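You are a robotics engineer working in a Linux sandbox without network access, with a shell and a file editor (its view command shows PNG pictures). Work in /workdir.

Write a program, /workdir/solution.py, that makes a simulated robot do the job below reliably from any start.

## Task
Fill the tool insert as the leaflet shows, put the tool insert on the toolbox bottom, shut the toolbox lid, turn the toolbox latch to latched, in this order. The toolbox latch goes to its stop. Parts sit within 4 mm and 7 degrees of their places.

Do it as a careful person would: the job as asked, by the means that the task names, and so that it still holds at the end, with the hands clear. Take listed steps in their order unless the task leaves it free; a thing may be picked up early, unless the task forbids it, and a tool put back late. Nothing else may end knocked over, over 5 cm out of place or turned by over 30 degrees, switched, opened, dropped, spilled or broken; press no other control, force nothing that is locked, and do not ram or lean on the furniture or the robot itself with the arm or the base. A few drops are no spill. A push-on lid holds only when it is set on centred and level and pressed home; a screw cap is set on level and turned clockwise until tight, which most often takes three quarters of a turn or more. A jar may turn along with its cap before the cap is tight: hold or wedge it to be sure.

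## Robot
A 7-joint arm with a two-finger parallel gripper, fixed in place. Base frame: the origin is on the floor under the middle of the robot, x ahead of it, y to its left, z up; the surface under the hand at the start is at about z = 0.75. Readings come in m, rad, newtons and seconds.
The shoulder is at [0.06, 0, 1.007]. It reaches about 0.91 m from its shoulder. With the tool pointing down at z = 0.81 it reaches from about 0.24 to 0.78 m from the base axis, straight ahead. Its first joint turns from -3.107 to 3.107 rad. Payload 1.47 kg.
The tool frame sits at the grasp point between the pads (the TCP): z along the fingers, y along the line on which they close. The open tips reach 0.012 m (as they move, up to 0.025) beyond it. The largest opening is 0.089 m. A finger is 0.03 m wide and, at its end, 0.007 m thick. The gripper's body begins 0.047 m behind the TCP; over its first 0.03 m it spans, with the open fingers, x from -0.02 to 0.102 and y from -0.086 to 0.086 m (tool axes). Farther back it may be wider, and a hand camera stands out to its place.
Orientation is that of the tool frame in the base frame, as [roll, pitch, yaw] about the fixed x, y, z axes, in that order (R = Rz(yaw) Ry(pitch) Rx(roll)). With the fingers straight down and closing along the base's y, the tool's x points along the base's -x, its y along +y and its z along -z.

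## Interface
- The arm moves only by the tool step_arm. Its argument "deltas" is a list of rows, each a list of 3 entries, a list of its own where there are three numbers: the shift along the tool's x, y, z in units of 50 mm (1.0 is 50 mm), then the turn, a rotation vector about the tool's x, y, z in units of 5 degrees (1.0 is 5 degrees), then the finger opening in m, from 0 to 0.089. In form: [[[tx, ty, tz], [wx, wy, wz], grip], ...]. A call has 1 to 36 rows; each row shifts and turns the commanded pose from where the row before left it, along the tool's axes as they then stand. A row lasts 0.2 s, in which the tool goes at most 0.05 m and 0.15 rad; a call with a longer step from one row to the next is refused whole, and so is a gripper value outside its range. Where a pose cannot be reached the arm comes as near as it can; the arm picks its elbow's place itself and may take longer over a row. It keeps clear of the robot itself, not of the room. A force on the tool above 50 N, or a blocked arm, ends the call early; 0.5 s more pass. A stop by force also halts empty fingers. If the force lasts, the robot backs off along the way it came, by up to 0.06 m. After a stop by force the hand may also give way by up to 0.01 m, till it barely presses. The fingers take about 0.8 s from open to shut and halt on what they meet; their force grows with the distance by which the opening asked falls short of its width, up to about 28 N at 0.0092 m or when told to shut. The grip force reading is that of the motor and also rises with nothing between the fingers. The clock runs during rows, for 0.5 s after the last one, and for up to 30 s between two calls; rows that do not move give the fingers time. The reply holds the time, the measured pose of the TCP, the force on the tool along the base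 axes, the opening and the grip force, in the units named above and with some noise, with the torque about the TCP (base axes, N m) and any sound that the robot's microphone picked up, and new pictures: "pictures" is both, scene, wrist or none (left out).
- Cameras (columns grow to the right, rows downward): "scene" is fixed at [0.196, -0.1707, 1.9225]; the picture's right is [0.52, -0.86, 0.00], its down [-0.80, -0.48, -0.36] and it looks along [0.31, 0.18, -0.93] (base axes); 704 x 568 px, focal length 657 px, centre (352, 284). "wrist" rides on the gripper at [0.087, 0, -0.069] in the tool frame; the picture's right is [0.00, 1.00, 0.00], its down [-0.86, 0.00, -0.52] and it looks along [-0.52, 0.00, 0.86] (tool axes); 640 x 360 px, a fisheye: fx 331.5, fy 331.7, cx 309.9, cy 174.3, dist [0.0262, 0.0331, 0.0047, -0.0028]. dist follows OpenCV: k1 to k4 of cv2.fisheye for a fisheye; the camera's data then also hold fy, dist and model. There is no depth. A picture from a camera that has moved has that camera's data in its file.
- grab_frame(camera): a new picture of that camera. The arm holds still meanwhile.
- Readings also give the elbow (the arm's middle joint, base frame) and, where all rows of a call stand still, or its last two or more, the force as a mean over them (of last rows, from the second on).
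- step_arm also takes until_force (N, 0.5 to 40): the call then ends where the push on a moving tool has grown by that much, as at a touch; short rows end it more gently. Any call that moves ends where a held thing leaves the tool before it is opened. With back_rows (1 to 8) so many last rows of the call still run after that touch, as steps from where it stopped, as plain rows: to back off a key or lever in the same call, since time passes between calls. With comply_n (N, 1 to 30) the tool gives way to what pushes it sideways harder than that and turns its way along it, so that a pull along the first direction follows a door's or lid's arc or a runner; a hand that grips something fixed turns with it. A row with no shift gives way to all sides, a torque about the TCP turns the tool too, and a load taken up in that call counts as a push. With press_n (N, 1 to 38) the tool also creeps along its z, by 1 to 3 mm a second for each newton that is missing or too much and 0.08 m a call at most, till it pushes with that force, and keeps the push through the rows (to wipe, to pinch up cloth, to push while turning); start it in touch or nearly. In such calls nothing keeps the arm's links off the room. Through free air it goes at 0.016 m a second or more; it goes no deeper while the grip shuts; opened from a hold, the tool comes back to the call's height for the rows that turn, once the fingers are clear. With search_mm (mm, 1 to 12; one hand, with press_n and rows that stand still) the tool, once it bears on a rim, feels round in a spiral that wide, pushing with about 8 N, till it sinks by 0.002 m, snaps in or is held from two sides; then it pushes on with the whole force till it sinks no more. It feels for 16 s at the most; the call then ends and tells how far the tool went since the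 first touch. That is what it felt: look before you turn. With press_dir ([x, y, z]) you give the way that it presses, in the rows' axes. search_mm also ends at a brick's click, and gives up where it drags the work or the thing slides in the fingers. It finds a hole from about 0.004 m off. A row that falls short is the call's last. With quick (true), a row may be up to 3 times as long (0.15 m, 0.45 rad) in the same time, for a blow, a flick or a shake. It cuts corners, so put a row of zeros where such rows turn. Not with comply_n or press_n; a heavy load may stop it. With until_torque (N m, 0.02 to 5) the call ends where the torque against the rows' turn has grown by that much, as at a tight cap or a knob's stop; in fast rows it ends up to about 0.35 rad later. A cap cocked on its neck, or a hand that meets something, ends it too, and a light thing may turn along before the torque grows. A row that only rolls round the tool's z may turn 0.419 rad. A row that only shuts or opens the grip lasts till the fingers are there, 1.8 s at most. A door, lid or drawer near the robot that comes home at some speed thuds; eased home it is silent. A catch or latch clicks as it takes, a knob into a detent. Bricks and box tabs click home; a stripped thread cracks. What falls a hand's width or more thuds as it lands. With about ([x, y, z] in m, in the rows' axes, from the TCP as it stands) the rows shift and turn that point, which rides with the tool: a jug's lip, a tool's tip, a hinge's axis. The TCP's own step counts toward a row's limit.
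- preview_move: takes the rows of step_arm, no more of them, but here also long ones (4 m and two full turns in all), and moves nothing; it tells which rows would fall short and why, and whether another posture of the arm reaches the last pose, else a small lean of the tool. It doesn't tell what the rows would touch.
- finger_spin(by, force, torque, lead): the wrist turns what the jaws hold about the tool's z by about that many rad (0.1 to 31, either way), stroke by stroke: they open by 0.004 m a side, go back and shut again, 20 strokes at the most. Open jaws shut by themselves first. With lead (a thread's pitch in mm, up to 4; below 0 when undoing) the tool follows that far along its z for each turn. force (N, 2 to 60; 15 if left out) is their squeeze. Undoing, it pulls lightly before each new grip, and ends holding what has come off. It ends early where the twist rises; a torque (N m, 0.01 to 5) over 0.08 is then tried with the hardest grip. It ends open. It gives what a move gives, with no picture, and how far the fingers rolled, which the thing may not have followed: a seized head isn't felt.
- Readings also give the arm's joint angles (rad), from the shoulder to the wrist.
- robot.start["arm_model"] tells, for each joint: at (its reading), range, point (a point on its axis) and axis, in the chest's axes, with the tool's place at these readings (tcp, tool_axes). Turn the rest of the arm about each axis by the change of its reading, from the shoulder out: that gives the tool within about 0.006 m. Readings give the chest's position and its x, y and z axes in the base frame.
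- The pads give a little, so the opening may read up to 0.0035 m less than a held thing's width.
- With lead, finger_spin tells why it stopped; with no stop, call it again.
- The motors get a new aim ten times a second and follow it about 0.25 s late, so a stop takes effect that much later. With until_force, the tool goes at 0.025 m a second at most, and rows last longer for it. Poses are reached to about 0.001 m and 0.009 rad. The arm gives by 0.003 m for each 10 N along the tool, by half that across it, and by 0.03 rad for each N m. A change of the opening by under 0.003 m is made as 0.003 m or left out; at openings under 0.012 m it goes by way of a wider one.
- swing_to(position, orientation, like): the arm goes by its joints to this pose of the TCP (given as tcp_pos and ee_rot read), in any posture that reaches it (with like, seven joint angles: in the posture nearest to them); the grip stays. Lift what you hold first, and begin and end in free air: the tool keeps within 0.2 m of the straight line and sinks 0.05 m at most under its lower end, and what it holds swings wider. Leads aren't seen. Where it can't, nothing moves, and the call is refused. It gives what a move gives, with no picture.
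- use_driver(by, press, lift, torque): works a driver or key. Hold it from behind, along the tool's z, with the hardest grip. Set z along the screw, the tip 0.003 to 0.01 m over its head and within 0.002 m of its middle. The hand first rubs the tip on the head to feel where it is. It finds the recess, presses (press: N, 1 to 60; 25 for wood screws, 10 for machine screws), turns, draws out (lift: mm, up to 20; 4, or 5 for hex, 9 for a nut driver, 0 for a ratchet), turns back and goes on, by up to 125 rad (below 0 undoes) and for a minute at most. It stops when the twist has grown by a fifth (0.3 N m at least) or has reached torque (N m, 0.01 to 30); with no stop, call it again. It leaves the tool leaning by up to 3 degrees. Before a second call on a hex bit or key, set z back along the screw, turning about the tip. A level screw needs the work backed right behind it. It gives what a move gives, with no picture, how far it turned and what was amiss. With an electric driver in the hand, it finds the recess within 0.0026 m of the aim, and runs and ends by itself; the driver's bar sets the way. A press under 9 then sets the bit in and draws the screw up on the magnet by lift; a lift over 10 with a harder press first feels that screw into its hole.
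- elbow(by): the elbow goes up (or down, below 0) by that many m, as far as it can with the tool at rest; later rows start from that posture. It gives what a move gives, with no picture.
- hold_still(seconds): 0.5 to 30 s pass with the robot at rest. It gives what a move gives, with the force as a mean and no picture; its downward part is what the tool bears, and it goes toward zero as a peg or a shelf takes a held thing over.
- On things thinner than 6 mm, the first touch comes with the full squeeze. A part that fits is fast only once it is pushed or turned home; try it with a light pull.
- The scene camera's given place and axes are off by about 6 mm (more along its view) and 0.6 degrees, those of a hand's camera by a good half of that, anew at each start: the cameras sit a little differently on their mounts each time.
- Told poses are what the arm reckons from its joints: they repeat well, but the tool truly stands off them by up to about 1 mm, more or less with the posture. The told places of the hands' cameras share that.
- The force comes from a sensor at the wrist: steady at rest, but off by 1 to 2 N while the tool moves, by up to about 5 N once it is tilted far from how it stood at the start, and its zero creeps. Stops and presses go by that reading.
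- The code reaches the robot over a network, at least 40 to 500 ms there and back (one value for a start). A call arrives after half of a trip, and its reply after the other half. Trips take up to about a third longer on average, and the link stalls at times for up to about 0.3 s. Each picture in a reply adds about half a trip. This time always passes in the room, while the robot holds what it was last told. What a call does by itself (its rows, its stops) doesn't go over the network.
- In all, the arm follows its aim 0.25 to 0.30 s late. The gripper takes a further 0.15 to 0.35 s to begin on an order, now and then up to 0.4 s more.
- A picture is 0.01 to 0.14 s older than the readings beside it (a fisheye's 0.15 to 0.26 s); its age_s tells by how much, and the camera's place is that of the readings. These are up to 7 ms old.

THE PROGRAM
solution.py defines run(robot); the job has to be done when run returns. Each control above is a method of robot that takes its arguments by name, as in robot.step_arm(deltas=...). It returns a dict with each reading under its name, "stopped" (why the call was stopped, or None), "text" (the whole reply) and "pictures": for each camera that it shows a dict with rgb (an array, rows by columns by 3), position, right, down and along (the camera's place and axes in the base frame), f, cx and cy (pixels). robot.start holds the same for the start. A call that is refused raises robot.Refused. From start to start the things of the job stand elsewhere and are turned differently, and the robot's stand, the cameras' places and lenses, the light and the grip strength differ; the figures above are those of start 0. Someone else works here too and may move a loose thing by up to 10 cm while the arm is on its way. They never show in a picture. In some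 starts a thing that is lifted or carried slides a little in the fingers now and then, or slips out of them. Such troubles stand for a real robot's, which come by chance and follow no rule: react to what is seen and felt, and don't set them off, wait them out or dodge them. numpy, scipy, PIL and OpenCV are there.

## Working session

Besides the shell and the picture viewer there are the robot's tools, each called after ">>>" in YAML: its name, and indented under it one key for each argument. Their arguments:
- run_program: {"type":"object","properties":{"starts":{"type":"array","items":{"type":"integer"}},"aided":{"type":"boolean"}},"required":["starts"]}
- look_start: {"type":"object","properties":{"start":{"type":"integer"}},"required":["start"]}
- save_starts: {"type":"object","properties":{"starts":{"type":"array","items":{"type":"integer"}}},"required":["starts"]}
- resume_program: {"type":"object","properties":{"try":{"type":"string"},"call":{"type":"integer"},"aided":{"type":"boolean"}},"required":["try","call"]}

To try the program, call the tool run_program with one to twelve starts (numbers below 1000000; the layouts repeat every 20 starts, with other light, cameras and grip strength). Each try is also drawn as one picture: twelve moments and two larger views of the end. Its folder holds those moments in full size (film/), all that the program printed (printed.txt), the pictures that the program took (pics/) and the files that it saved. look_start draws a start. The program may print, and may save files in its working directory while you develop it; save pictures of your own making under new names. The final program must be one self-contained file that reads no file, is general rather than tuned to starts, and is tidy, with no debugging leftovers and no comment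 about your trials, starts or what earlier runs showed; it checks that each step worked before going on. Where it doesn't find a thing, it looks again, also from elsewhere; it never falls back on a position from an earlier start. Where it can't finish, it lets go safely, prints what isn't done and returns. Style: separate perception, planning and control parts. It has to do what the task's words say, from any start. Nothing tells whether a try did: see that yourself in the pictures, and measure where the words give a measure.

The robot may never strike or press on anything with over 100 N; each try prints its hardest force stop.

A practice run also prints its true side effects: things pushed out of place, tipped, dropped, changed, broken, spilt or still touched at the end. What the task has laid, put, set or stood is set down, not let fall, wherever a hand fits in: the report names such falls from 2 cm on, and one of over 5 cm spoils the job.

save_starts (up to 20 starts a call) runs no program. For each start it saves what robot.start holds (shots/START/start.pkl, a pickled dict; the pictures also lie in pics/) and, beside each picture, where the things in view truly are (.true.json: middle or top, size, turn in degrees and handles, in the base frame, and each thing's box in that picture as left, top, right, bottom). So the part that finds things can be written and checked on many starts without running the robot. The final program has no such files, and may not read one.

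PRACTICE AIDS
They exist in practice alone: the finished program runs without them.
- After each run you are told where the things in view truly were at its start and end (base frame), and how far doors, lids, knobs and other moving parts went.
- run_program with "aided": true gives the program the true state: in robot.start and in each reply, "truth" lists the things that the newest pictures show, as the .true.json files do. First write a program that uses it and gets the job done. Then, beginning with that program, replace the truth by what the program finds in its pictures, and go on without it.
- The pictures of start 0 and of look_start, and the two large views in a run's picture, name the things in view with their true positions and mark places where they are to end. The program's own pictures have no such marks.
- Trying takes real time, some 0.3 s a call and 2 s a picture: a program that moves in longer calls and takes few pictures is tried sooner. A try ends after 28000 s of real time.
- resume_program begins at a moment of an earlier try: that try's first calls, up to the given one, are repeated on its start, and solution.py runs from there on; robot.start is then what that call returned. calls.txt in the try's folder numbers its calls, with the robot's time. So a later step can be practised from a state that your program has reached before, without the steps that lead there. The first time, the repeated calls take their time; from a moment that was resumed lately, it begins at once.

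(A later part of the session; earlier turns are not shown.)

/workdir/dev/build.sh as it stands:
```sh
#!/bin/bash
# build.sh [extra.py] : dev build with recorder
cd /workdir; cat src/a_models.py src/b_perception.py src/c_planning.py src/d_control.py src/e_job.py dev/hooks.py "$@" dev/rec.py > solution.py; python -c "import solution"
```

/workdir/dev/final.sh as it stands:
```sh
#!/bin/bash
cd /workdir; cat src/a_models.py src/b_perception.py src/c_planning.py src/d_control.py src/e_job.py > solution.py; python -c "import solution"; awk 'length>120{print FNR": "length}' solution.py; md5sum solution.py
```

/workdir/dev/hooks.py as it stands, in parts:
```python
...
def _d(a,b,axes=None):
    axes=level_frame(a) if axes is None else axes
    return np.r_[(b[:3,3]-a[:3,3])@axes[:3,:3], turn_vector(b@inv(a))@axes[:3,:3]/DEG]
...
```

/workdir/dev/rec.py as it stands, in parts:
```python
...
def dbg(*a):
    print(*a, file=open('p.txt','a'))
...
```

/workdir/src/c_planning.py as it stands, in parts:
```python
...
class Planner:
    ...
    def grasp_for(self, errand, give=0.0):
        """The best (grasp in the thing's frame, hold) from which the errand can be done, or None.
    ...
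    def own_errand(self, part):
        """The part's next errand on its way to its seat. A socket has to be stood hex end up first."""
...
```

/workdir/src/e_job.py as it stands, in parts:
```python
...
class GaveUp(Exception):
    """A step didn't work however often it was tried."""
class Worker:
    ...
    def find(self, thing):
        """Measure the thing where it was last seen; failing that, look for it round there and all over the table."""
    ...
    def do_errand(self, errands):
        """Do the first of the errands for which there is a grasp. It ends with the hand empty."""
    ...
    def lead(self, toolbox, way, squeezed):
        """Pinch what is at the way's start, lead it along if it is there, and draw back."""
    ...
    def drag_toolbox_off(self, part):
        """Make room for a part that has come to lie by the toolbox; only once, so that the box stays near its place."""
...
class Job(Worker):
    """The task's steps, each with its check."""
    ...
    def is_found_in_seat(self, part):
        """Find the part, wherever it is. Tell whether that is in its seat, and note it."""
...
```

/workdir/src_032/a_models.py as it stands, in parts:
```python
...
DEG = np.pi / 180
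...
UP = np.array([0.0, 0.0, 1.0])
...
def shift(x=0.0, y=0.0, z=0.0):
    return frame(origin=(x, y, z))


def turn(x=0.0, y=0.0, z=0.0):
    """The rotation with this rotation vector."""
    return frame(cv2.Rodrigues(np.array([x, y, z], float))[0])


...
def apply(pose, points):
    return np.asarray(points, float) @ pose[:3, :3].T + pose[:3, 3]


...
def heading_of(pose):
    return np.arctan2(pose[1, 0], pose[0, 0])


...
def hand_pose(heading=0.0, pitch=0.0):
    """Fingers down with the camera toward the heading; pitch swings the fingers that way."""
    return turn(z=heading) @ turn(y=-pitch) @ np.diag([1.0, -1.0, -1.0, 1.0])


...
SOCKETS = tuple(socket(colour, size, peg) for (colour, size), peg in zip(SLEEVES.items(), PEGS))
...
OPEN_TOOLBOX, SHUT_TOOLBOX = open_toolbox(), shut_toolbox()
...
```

```bash
cd /workdir; export OMP_NUM_THREADS=1 OPENBLAS_NUM_THREADS=1; cat > dev/dragtest.py <<'EOF'

# ---- dev: lay the purple socket beside the toolbox and drag the box up to it
_seat0=Job.seat; _DT={}
def seat(self,part):
    if part is SOCKETS[4] and not _DT:
        _DT['x']=1
        self.is_found_in_seat(part); self.find(OPEN_TOOLBOX)
        box=self.scene[OPEN_TOOLBOX]; errand=self.planner.own_errand(part)
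        for y in (-165,-172,-180,-190,-200,-210):
            places=[(0.0,shift(*apply(box,(-5,y,0))[:2])@turn(z=heading_of(box)+side*DEG)@rest) for rest in part.rests[1:] for side in (0,180,30,-30,150,210)]
            e=replace(errand,places=places)
            if self.planner.grasp_for(e): break
        dbg('LAY AT',y); self.do_errand([e])
        d=-y-140
        way=[shift(-15,-134.5-k,103)@hand_pose(0.0) for k in range(0,d+1,2)]
        self.find(OPEN_TOOLBOX); self.lead(OPEN_TOOLBOX,way,0)
        self.scene[OPEN_TOOLBOX]=self.scene[OPEN_TOOLBOX]@way[-1]@inv(way[0]); self.find(OPEN_TOOLBOX)
        dbg('SET UP',apply(inv(self.scene[OPEN_TOOLBOX]),self.scene[part][:3,3]))
    return _seat0(self,part)
Job.seat=seat
EOF
dev/build.sh dev/dragtest.py dev/resume.py; grep -n "^SOCKETS" -A3 src/a_models.py | cut -c1-200; grep -n "def grasp_for" src/c_planning.py
```

```text
242:SOCKETS = tuple(socket(colour, size, peg) for (colour, size), peg in zip(SLEEVES.items(), PEGS))
243-PARTS = SCREWDRIVERS + SOCKETS
244-TESTER = SCREWDRIVERS[3]
245-PEG_HEIGHT = 11.0
517:    def grasp_for(self, errand, give=0.0):
```

>>> resume_program:
  try: "runs/033_start202"
  call: 208
  aided: true

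```text
start 202: the program ran to its end; ended at 1137 s after 238 calls; force stops 0; side effects: none; picture: runs/034_start202/film.png
truly, at the start (base frame, m): tool insert middle [0.527, 0.045, 0.782], turned 90.0 degrees; big cross-head screwdriver middle [0.502, -0.182, 0.76], turned -93.0 degrees; mains tester screwdriver middle [0.574, -0.19, 0.756], turned -73.0 degrees; slim flat screwdriver middle [0.459, -0.279, 0.755], turned 94.0 degrees; slim cross-head screwdriver middle [0.585, -0.398, 0.755], turned 35.0 degrees; red wrench socket middle [0.698, 0.055, 0.771], turned -90.0 degrees; yellow wrench socket middle [0.656, 0.046, 0.771], turned -173.0 degrees; green wrench socket middle [0.719, 0.009, 0.771], turned 134.0 degrees; white wrench socket middle [0.623, 0.022, 0.771], turned -10.0 degrees; purple wrench socket middle [0.74, 0.102, 0.758], turned 91.0 degrees; pink wrench socket middle [0.673, 0.085, 0.771], turned 21.0 degrees; toolbox bottom top [0.589, 0.385, 0.754], turned -100.0 degrees; toolbox lid middle [0.732, 0.359, 0.897], turned to 120.0 degrees (shut 0.0, open 120.0); toolbox latch middle [0.524, 0.396, 0.81], turned to 160.0 degrees (shut 0.0, open 160.0)
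truly, at the end (base frame, m): toolbox lid middle [0.599, 0.38, 0.871], turned to -0.0 degrees (shut 0.0, open 120.0); toolbox latch middle [0.519, 0.392, 0.846], turned to -0.0 degrees (shut 0.0, open 160.0); toolbox handle middle [0.628, 0.375, 0.88], turned to -0.0 degrees (shut 0.0, open 90.0); toolbox middle [0.596, 0.38, 0.797], turned -99.0 degrees
truly, parts that move: toolbox lid turns from 0 (shut) to 120 (open) degrees: 120 at the start, -0 to 120 on the way, -0 at the end; toolbox latch turns from 0 (shut) to 160 (open) degrees: 160 at the start, 0 to 160 on the way, -0 at the end; right tray link turns from 0 (shut) to 120 (open) degrees: 120 at the start, -0 to 120 on the way, -0 at the end; toolbox tray turns from 0 (shut) to 120 (open) degrees: 120 at the start, -0 to 120 on the way, -0 at the end; tester flag label turns from 0 (shut) to 170 (open) degrees: 4 at the start, -2.9 to 4.1 on the way, -2.6 at the end; left tray link turns from 0 (shut) to 120 (open) degrees: 120 at the start, 120 to 120 on the way, 120 at the end; toolbox handle turns from 0 (shut) to 90 (open) degrees: -0 at the start, -0 to -0 on the way, -0 at the end
Setback: the fingers have no room
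Setback: the purple socket slipped out of the fingers
Done.
```

```bash
cd /workdir; grep -n "== \|!!\|LAY\|SET UP" runs/034_start202/p.txt | cut -c1-160 | head -70; awk '/SET UP/{f=1} f' runs/034_start202/p.txt | grep -n "" | sed -n 1,75p | cut -c1-210
```

```text
3:== fill_insert  @0 
4:== find purple socket @0 
16:== find open toolbox @8 
23:LAY AT -210
24:== back_off  @13 
26:== seat purple socket @14 
27:== find purple socket @14 
39:== take purple socket  @22 
53:== put  @32 purple socket
68:== seat purple socket @42 
69:== find purple socket @42 
77:== take purple socket  @46 
93:== put  @58 purple socket
96:!! SETBACK the purple socket slipped out of the fingers @60
97:== back_off  @60 
99:== seat purple socket @61 
100:== find purple socket @61 
116:== take purple socket  @71 
132:== put  @83 purple socket
147:== seat purple socket @93 
148:== find purple socket @93 
156:== take purple socket  @97 
169:== put  @106 purple socket
187:== seat white socket @115 
188:== find white socket @115 
198:== take white socket  @121 
211:== put  @130 white socket
231:== find tool insert @141 
254:== stow_insert  @151 
255:== find open toolbox @151 
261:== fill_insert  @155 
262:== find tool insert @155 
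283:== take tool insert  @163 
296:== put  @172 tool insert
325:== shut_lid  @183 
326:== find open toolbox @183 
332:== lead open toolbox   @187 
349:== turn_latch  @201 
350:== find shut toolbox @201 
356:== lead shut toolbox   @205 
376:== lead shut toolbox   @222 
389:== find shut toolbox @233 
```

View /workdir/runs/034_start202/film.png

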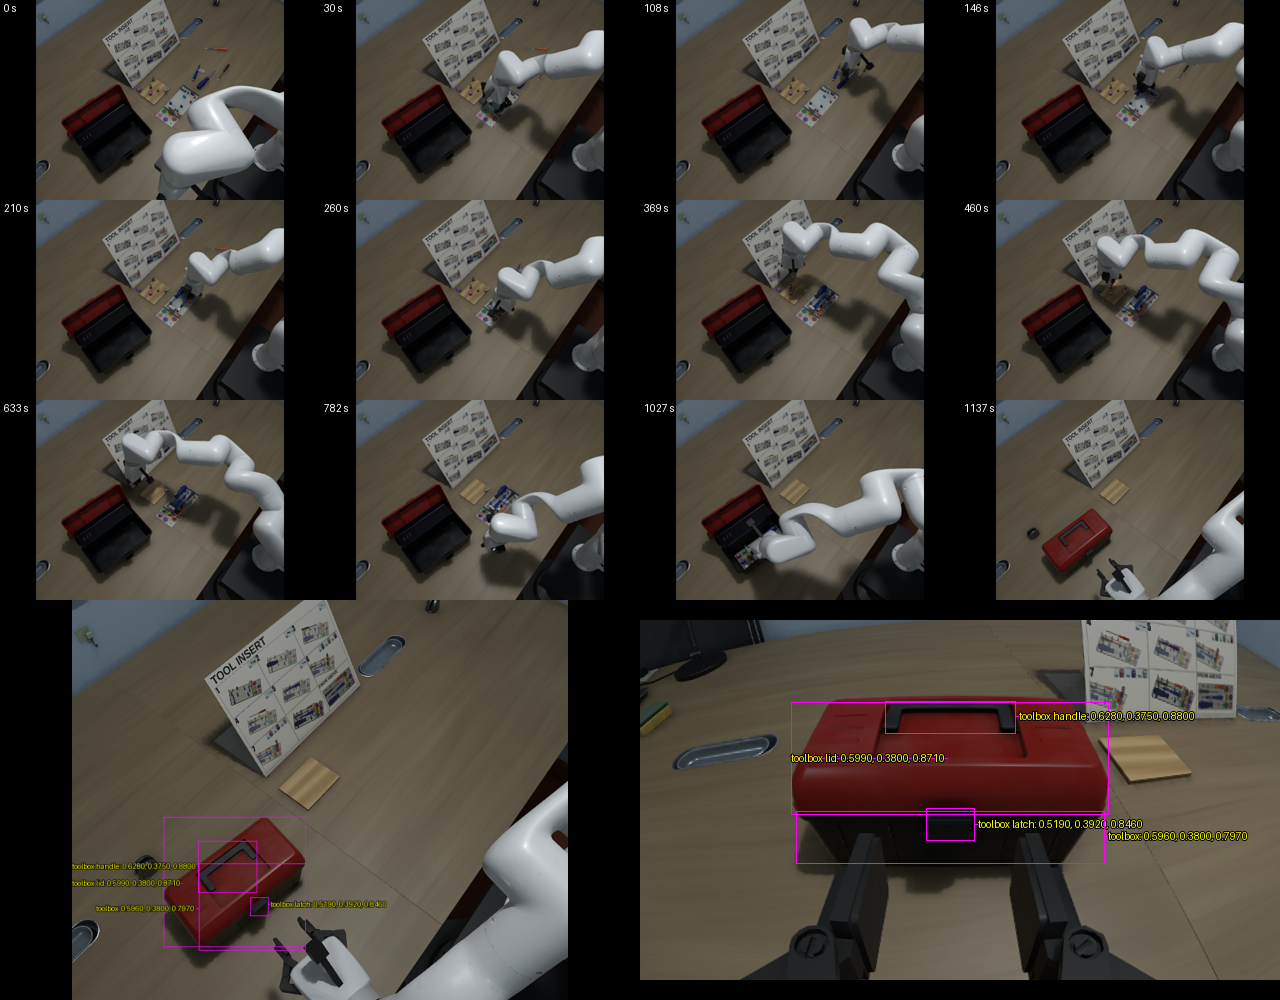

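```bash
cd /workdir; export OMP_NUM_THREADS=1 OPENBLAS_NUM_THREADS=1; cat > dev/dragtest.py <<'EOF'

# ---- dev: drag the toolbox off a make-believe part
def seat(self,part):
    part=SOCKETS[4]; real=self.scene.get(part)
    for x,y in ((-12,-145),(-70,-100)):
        self.find(OPEN_TOOLBOX); before=self.scene[OPEN_TOOLBOX]
        self.scene[part]=before@shift(x,y,-750)@part.rests[-1]; self.toolbox_dragged=False
        self.drag_toolbox_off(part); self.scene[part]=real
        self.find(OPEN_TOOLBOX); dbg('DRAGGED',_d(before,self.scene[OPEN_TOOLBOX]))
    raise GaveUp('test over')
Job.seat=seat
EOF
dev/build.sh dev/dragtest.py dev/resume.py
```

```text
(no output)
```

>>> resume_program:
  try: "runs/033_start202"
  call: 24
  aided: true

```text
start 202: the program ran to its end; ended at 149 s after 44 calls; force stops 0; side effects: none; picture: runs/035_start202/film.png
truly, at the start (base frame, m): tool insert middle [0.527, 0.045, 0.782], turned 90.0 degrees; big cross-head screwdriver middle [0.502, -0.182, 0.76], turned -93.0 degrees; mains tester screwdriver middle [0.574, -0.19, 0.756], turned -73.0 degrees; slim flat screwdriver middle [0.459, -0.279, 0.755], turned 94.0 degrees; slim cross-head screwdriver middle [0.585, -0.398, 0.755], turned 35.0 degrees; red wrench socket middle [0.698, 0.055, 0.771], turned -90.0 degrees; yellow wrench socket middle [0.656, 0.046, 0.771], turned -173.0 degrees; green wrench socket middle [0.719, 0.009, 0.771], turned 134.0 degrees; white wrench socket middle [0.623, 0.022, 0.771], turned -10.0 degrees; purple wrench socket middle [0.74, 0.102, 0.758], turned 91.0 degrees; pink wrench socket middle [0.673, 0.085, 0.771], turned 21.0 degrees; toolbox bottom top [0.589, 0.385, 0.754], turned -100.0 degrees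; toolbox lid middle [0.732, 0.359, 0.897], turned to 120.0 degrees (shut 0.0, open 120.0); toolbox latch middle [0.524, 0.396, 0.81], turned to 160.0 degrees (shut 0.0, open 160.0)
truly, at the end (base frame, m): tool insert middle [0.527, 0.045, 0.782], turned 90.0 degrees; big cross-head screwdriver middle [0.502, -0.182, 0.76], turned -93.0 degrees; mains tester screwdriver middle [0.574, -0.19, 0.756], turned -73.0 degrees; slim flat screwdriver middle [0.459, -0.279, 0.755], turned 94.0 degrees; slim cross-head screwdriver middle [0.585, -0.398, 0.755], turned 35.0 degrees; red wrench socket middle [0.698, 0.055, 0.771], turned -90.0 degrees; yellow wrench socket middle [0.656, 0.046, 0.771], turned -173.0 degrees; green wrench socket middle [0.719, 0.009, 0.771], turned 134.0 degrees; white wrench socket middle [0.623, 0.022, 0.771], turned -10.0 degrees; purple wrench socket middle [0.74, 0.102, 0.758], turned 91.0 degrees; pink wrench socket middle [0.673, 0.085, 0.771], turned 21.0 degrees; toolbox bottom top [0.625, 0.411, 0.754], turned -100.0 degrees; toolbox lid middle [0.769, 0.385, 0.897], turned to 120.0 degrees (shut 0.0, open 120.0); toolbox latch middle [0.56, 0.423, 0.81], turned to 160.0 degrees (shut 0.0, open 160.0); toolbox tray middle [0.718, 0.399, 0.866], turned to 120.0 degrees (shut 0.0, open 120.0); toolbox middle [0.633, 0.41, 0.797], turned -100.0 degrees
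truly, parts that move: toolbox lid turns from 0 (shut) to 120 (open) degrees: 120 at the start, 120 to 120 on the way, 120 at the end; toolbox latch turns from 0 (shut) to 160 (open) degrees: 160 at the start, 160 to 160 on the way, 160 at the end; right tray link turns from 0 (shut) to 120 (open) degrees: 120 at the start, 120 to 120 on the way, 120 at the end; toolbox tray turns from 0 (shut) to 120 (open) degrees: 120 at the start, 120 to 120 on the way, 120 at the end; tester flag label turns from 0 (shut) to 170 (open) degrees: 4 at the start, 4 to 4 on the way, 4 at the end; left tray link turns from 0 (shut) to 120 (open) degrees: 120 at the start, 120 to 120 on the way, 120 at the end
Not done: filling the tool insert, putting the insert into the toolbox, shutting the lid, latching the toolbox (test over).
```

```bash
cd /workdir; sed -E 's/ q \[[^]]*\]//' runs/035_start202/p.txt | cut -c1-170 | sed -n 1,90p
```

```text
   #0 start 0  t 69.7 [685.6, 27.6, 858.6] F [0.39, -0.42, -0.26] g 88.8 0.1 PIC  
resume /workdir/runs/033_start202/log.pkl seat 69.7 69.7
== fill_insert  @0 
== find open toolbox @0 
   #1 swing 0  t 71.2 [685.4, 26.2, 1020.5] F [0.4, -0.4, -0.2] g 88.8 0.0   
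   #2 swing 0  t 72.8 [590.3, 379.3, 1051.7] F [-0.1, -0.1, -0.1] g 88.8 0.1   
   #3 step_ 3  t 74.1 [590.6, 378.4, 1051.2] F [0.58, -0.39, -0.28] g 88.8 0.0 PIC  
   #4 swing 0  t 76.1 [493.7, 393.8, 997.9] F [1.1, 0.1, 0.1] g 88.8 0.0   
   #5 step_ 3  t 77.3 [494.1, 393.9, 997.9] F [1.13, 0.1, -0.14] g 88.8 0.0 PIC  
  fit fit_nea open toolb ok [91 95] c0.82 s0.6 [ 2.   5.1 -0.  -0.   0.  -1.1]
== find open toolbox @5 
   #6 swing 0  t 79.5 [593.9, 383.6, 1050.2] F [0.6, -0.2, -0.4] g 88.8 0.0   
   #7 step_ 3  t 80.7 [593.7, 383.4, 1050.6] F [0.31, -0.33, -0.29] g 88.8 0.0 PIC  
   #8 swing 0  t 82.7 [497.4, 400.5, 997.6] F [0.9, -0.1, 0.0] g 88.8 0.0   
   #9 step_ 3  t 83.9 [497.6, 400.5, 997.6] F [0.92, -0.11, 0.0] g 88.8 0.1 PIC  
  fit fit_nea open toolb ok [90 94] c0.80 s0.4 [ 0.3  0.3 -0.  -0.   0.  -0. ]
== lead open toolbox   @9 
   #10 step_ 4  t 86.3 [497.6, 400.5, 997.6] F [0.94, -0.11, -0.01] g 47.5 0.0   
   #11 swing 0  t 88.9 [548.5, 255.0, 910.2] F [0.1, -0.9, -0.2] g 47.5 0.1   
   #12 swing 0  t 89.8 [548.8, 255.1, 892.8] F [0.0, -0.6, -0.2] g 47.5 0.0   
   preview every row is in reach
   #14 step_ 3  t 91.2 [548.8, 255.1, 892.9] F [0.01, -0.55, -0.35] g 47.5 0.1 PIC  
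  fit keep_up open toolb ok [81] c1.00 s0.0 [-1.6 -0.1 -0.   0.  -0.  -0.1]
   #15 step_ 14 {'until_force': 5} t 94.7 [547.2, 254.8, 852.1] F [0.2, -0.7, -0.2] g 47.5 0.0   
   #16 step_ 4  t 97.1 [547.2, 254.7, 852.3] F [-0.06, -0.79, -0.17] g 6.9 27.6   
   #17 step_ 16  t 101.0 [553.2, 287.1, 852.7] F [0.1, -1.8, -0.2] g 6.9 28.0   
   #18 step_ 4  t 103.2 [553.3, 286.9, 853.0] F [-0.09, -0.84, -0.41] g 48.5 0.1   
   #19 step_ 5  t 104.8 [552.9, 286.8, 892.7] F [0.1, -0.7, -0.3] g 48.5 0.1   
== find open toolbox @19 
   #20 swing 0  t 106.2 [597.9, 415.4, 1051.2] F [0.5, -0.3, -0.1] g 48.5 0.1   
   #21 step_ 3  t 107.5 [597.8, 415.3, 1051.4] F [0.6, -0.15, -0.12] g 48.5 0.0 PIC  
   #22 swing 0  t 109.4 [502.3, 432.9, 998.5] F [1.0, 0.2, -0.2] g 48.5 0.1   
   #23 step_ 3  t 110.7 [502.5, 432.9, 998.3] F [1.14, 0.2, -0.19] g 48.5 0.1 PIC  
  fit fit_nea open toolb ok [90 90] c0.81 s0.4 [ 2.   0.7 -0.  -0.   0.  -0. ]
DRAGGED [ 0.8 32.9 -0.  -0.   0.  -0.2]
== find open toolbox @23 
   #24 swing 0  t 112.7 [600.1, 415.9, 1051.0] F [0.5, -0.3, 0.1] g 48.5 0.0   
   #25 step_ 3  t 113.9 [600.0, 415.9, 1050.9] F [0.49, -0.26, 0.06] g 48.5 0.0 PIC  
   #26 swing 0  t 115.9 [504.3, 433.2, 998.0] F [0.6, 0.2, -0.5] g 48.5 0.0   
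   #27 step_ 3  t 117.1 [504.4, 433.2, 997.9] F [0.55, 0.02, -0.51] g 48.5 0.0 PIC  
  fit fit_nea open toolb ok [92 91] c0.80 s0.5 [ 0.2 -0.3 -0.   0.   0.   0. ]
== find open toolbox @27 
   #28 swing 0  t 119.2 [600.1, 414.7, 1051.5] F [0.6, -0.4, -0.4] g 48.5 0.0   
   #29 step_ 3  t 120.4 [599.9, 414.9, 1050.9] F [0.71, -0.43, -0.22] g 48.5 0.0 PIC  
   #30 swing 0  t 122.3 [503.6, 432.3, 997.4] F [1.0, 0.2, -0.3] g 48.5 0.0   
   #31 step_ 3  t 123.6 [503.7, 432.3, 997.4] F [0.87, 0.03, -0.27] g 48.5 0.1 PIC  
  fit fit_nea open toolb ok [87 91] c0.75 s0.4 [ 0. -0. -0. -0.  0.  0.]
== lead open toolbox   @31 
   #32 step_ 4  t 125.2 [503.7, 432.3, 997.4] F [0.85, 0.04, -0.26] g 48.5 0.0   
   #33 swing 0  t 127.7 [528.7, 377.9, 893.3] F [0.3, -0.7, -0.3] g 48.5 0.1   
   preview every row is in reach
   #35 step_ 3  t 129.0 [528.8, 377.6, 893.4] F [0.31, -0.63, -0.12] g 48.5 0.0 PIC  
  fit keep_up open toolb ok [90] c0.77 s0.0 [-0.7  0.3 -0.   0.  -0.  -0.2]
   #36 step_ 14 {'until_force': 5} t 132.5 [527.9, 377.6, 852.6] F [0.2, -0.5, -0.2] g 48.5 0.1   
   #37 step_ 4  t 134.8 [528.1, 377.5, 852.7] F [0.43, -0.87, -0.01] g 6.3 27.6   
   #38 step_ 16  t 138.6 [558.7, 371.8, 852.7] F [-1.8, -0.4, 2.1] g 6.3 28.3   
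   #39 step_ 4  t 140.6 [558.9, 371.2, 852.3] F [0.23, -0.36, 0.1] g 48.5 0.1   
   #40 step_ 5  t 142.3 [559.1, 371.1, 892.3] F [0.1, -0.8, -0.1] g 48.5 0.0   
== find open toolbox @40 
   #41 swing 0  t 144.8 [630.7, 409.9, 1050.7] F [0.6, -0.5, -0.1] g 48.5 0.0   
   #42 step_ 3  t 146.0 [630.7, 409.8, 1050.7] F [0.58, -0.47, -0.13] g 48.5 0.0 PIC  
   #43 swing 0  t 148.0 [534.9, 427.9, 998.0] F [0.4, 0.2, -0.2] g 48.5 0.1   
   #44 step_ 3  t 149.2 [535.1, 427.7, 998.1] F [0.57, 0.21, -0.18] g 48.5 0.0 PIC  
  fit fit_nea open toolb ok [94 96] c0.79 s0.6 [-1.   0.1 -0.  -0.   0.   0.2]
DRAGGED [30.3  0.3 -0.  -0.   0.   0. ]
real s 88
```

```bash
cd /workdir; rm -rf src_036; cp -r src src_036; dev/final.sh; cp solution.py dev/final_036.py; wc -l solution.py; grep -n "dbg\|TODO\|open(\|pickle\|import " solution.py | head -20; python -m pyflakes solution.py 2>&1 | head
```

```text
f683533bb0af8b6888030769f7e9cd03  solution.py
2189 solution.py
6:import collections
7:import functools
8:import itertools
9:from dataclasses import dataclass, replace
11:import cv2
12:import numpy as np
13:from numpy.linalg import inv, norm
14:from scipy.spatial import ConvexHull
15:from scipy.spatial.distance import cdist
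16:from scipy.spatial.transform import Rotation
python3.13: No module named pyflakes
```

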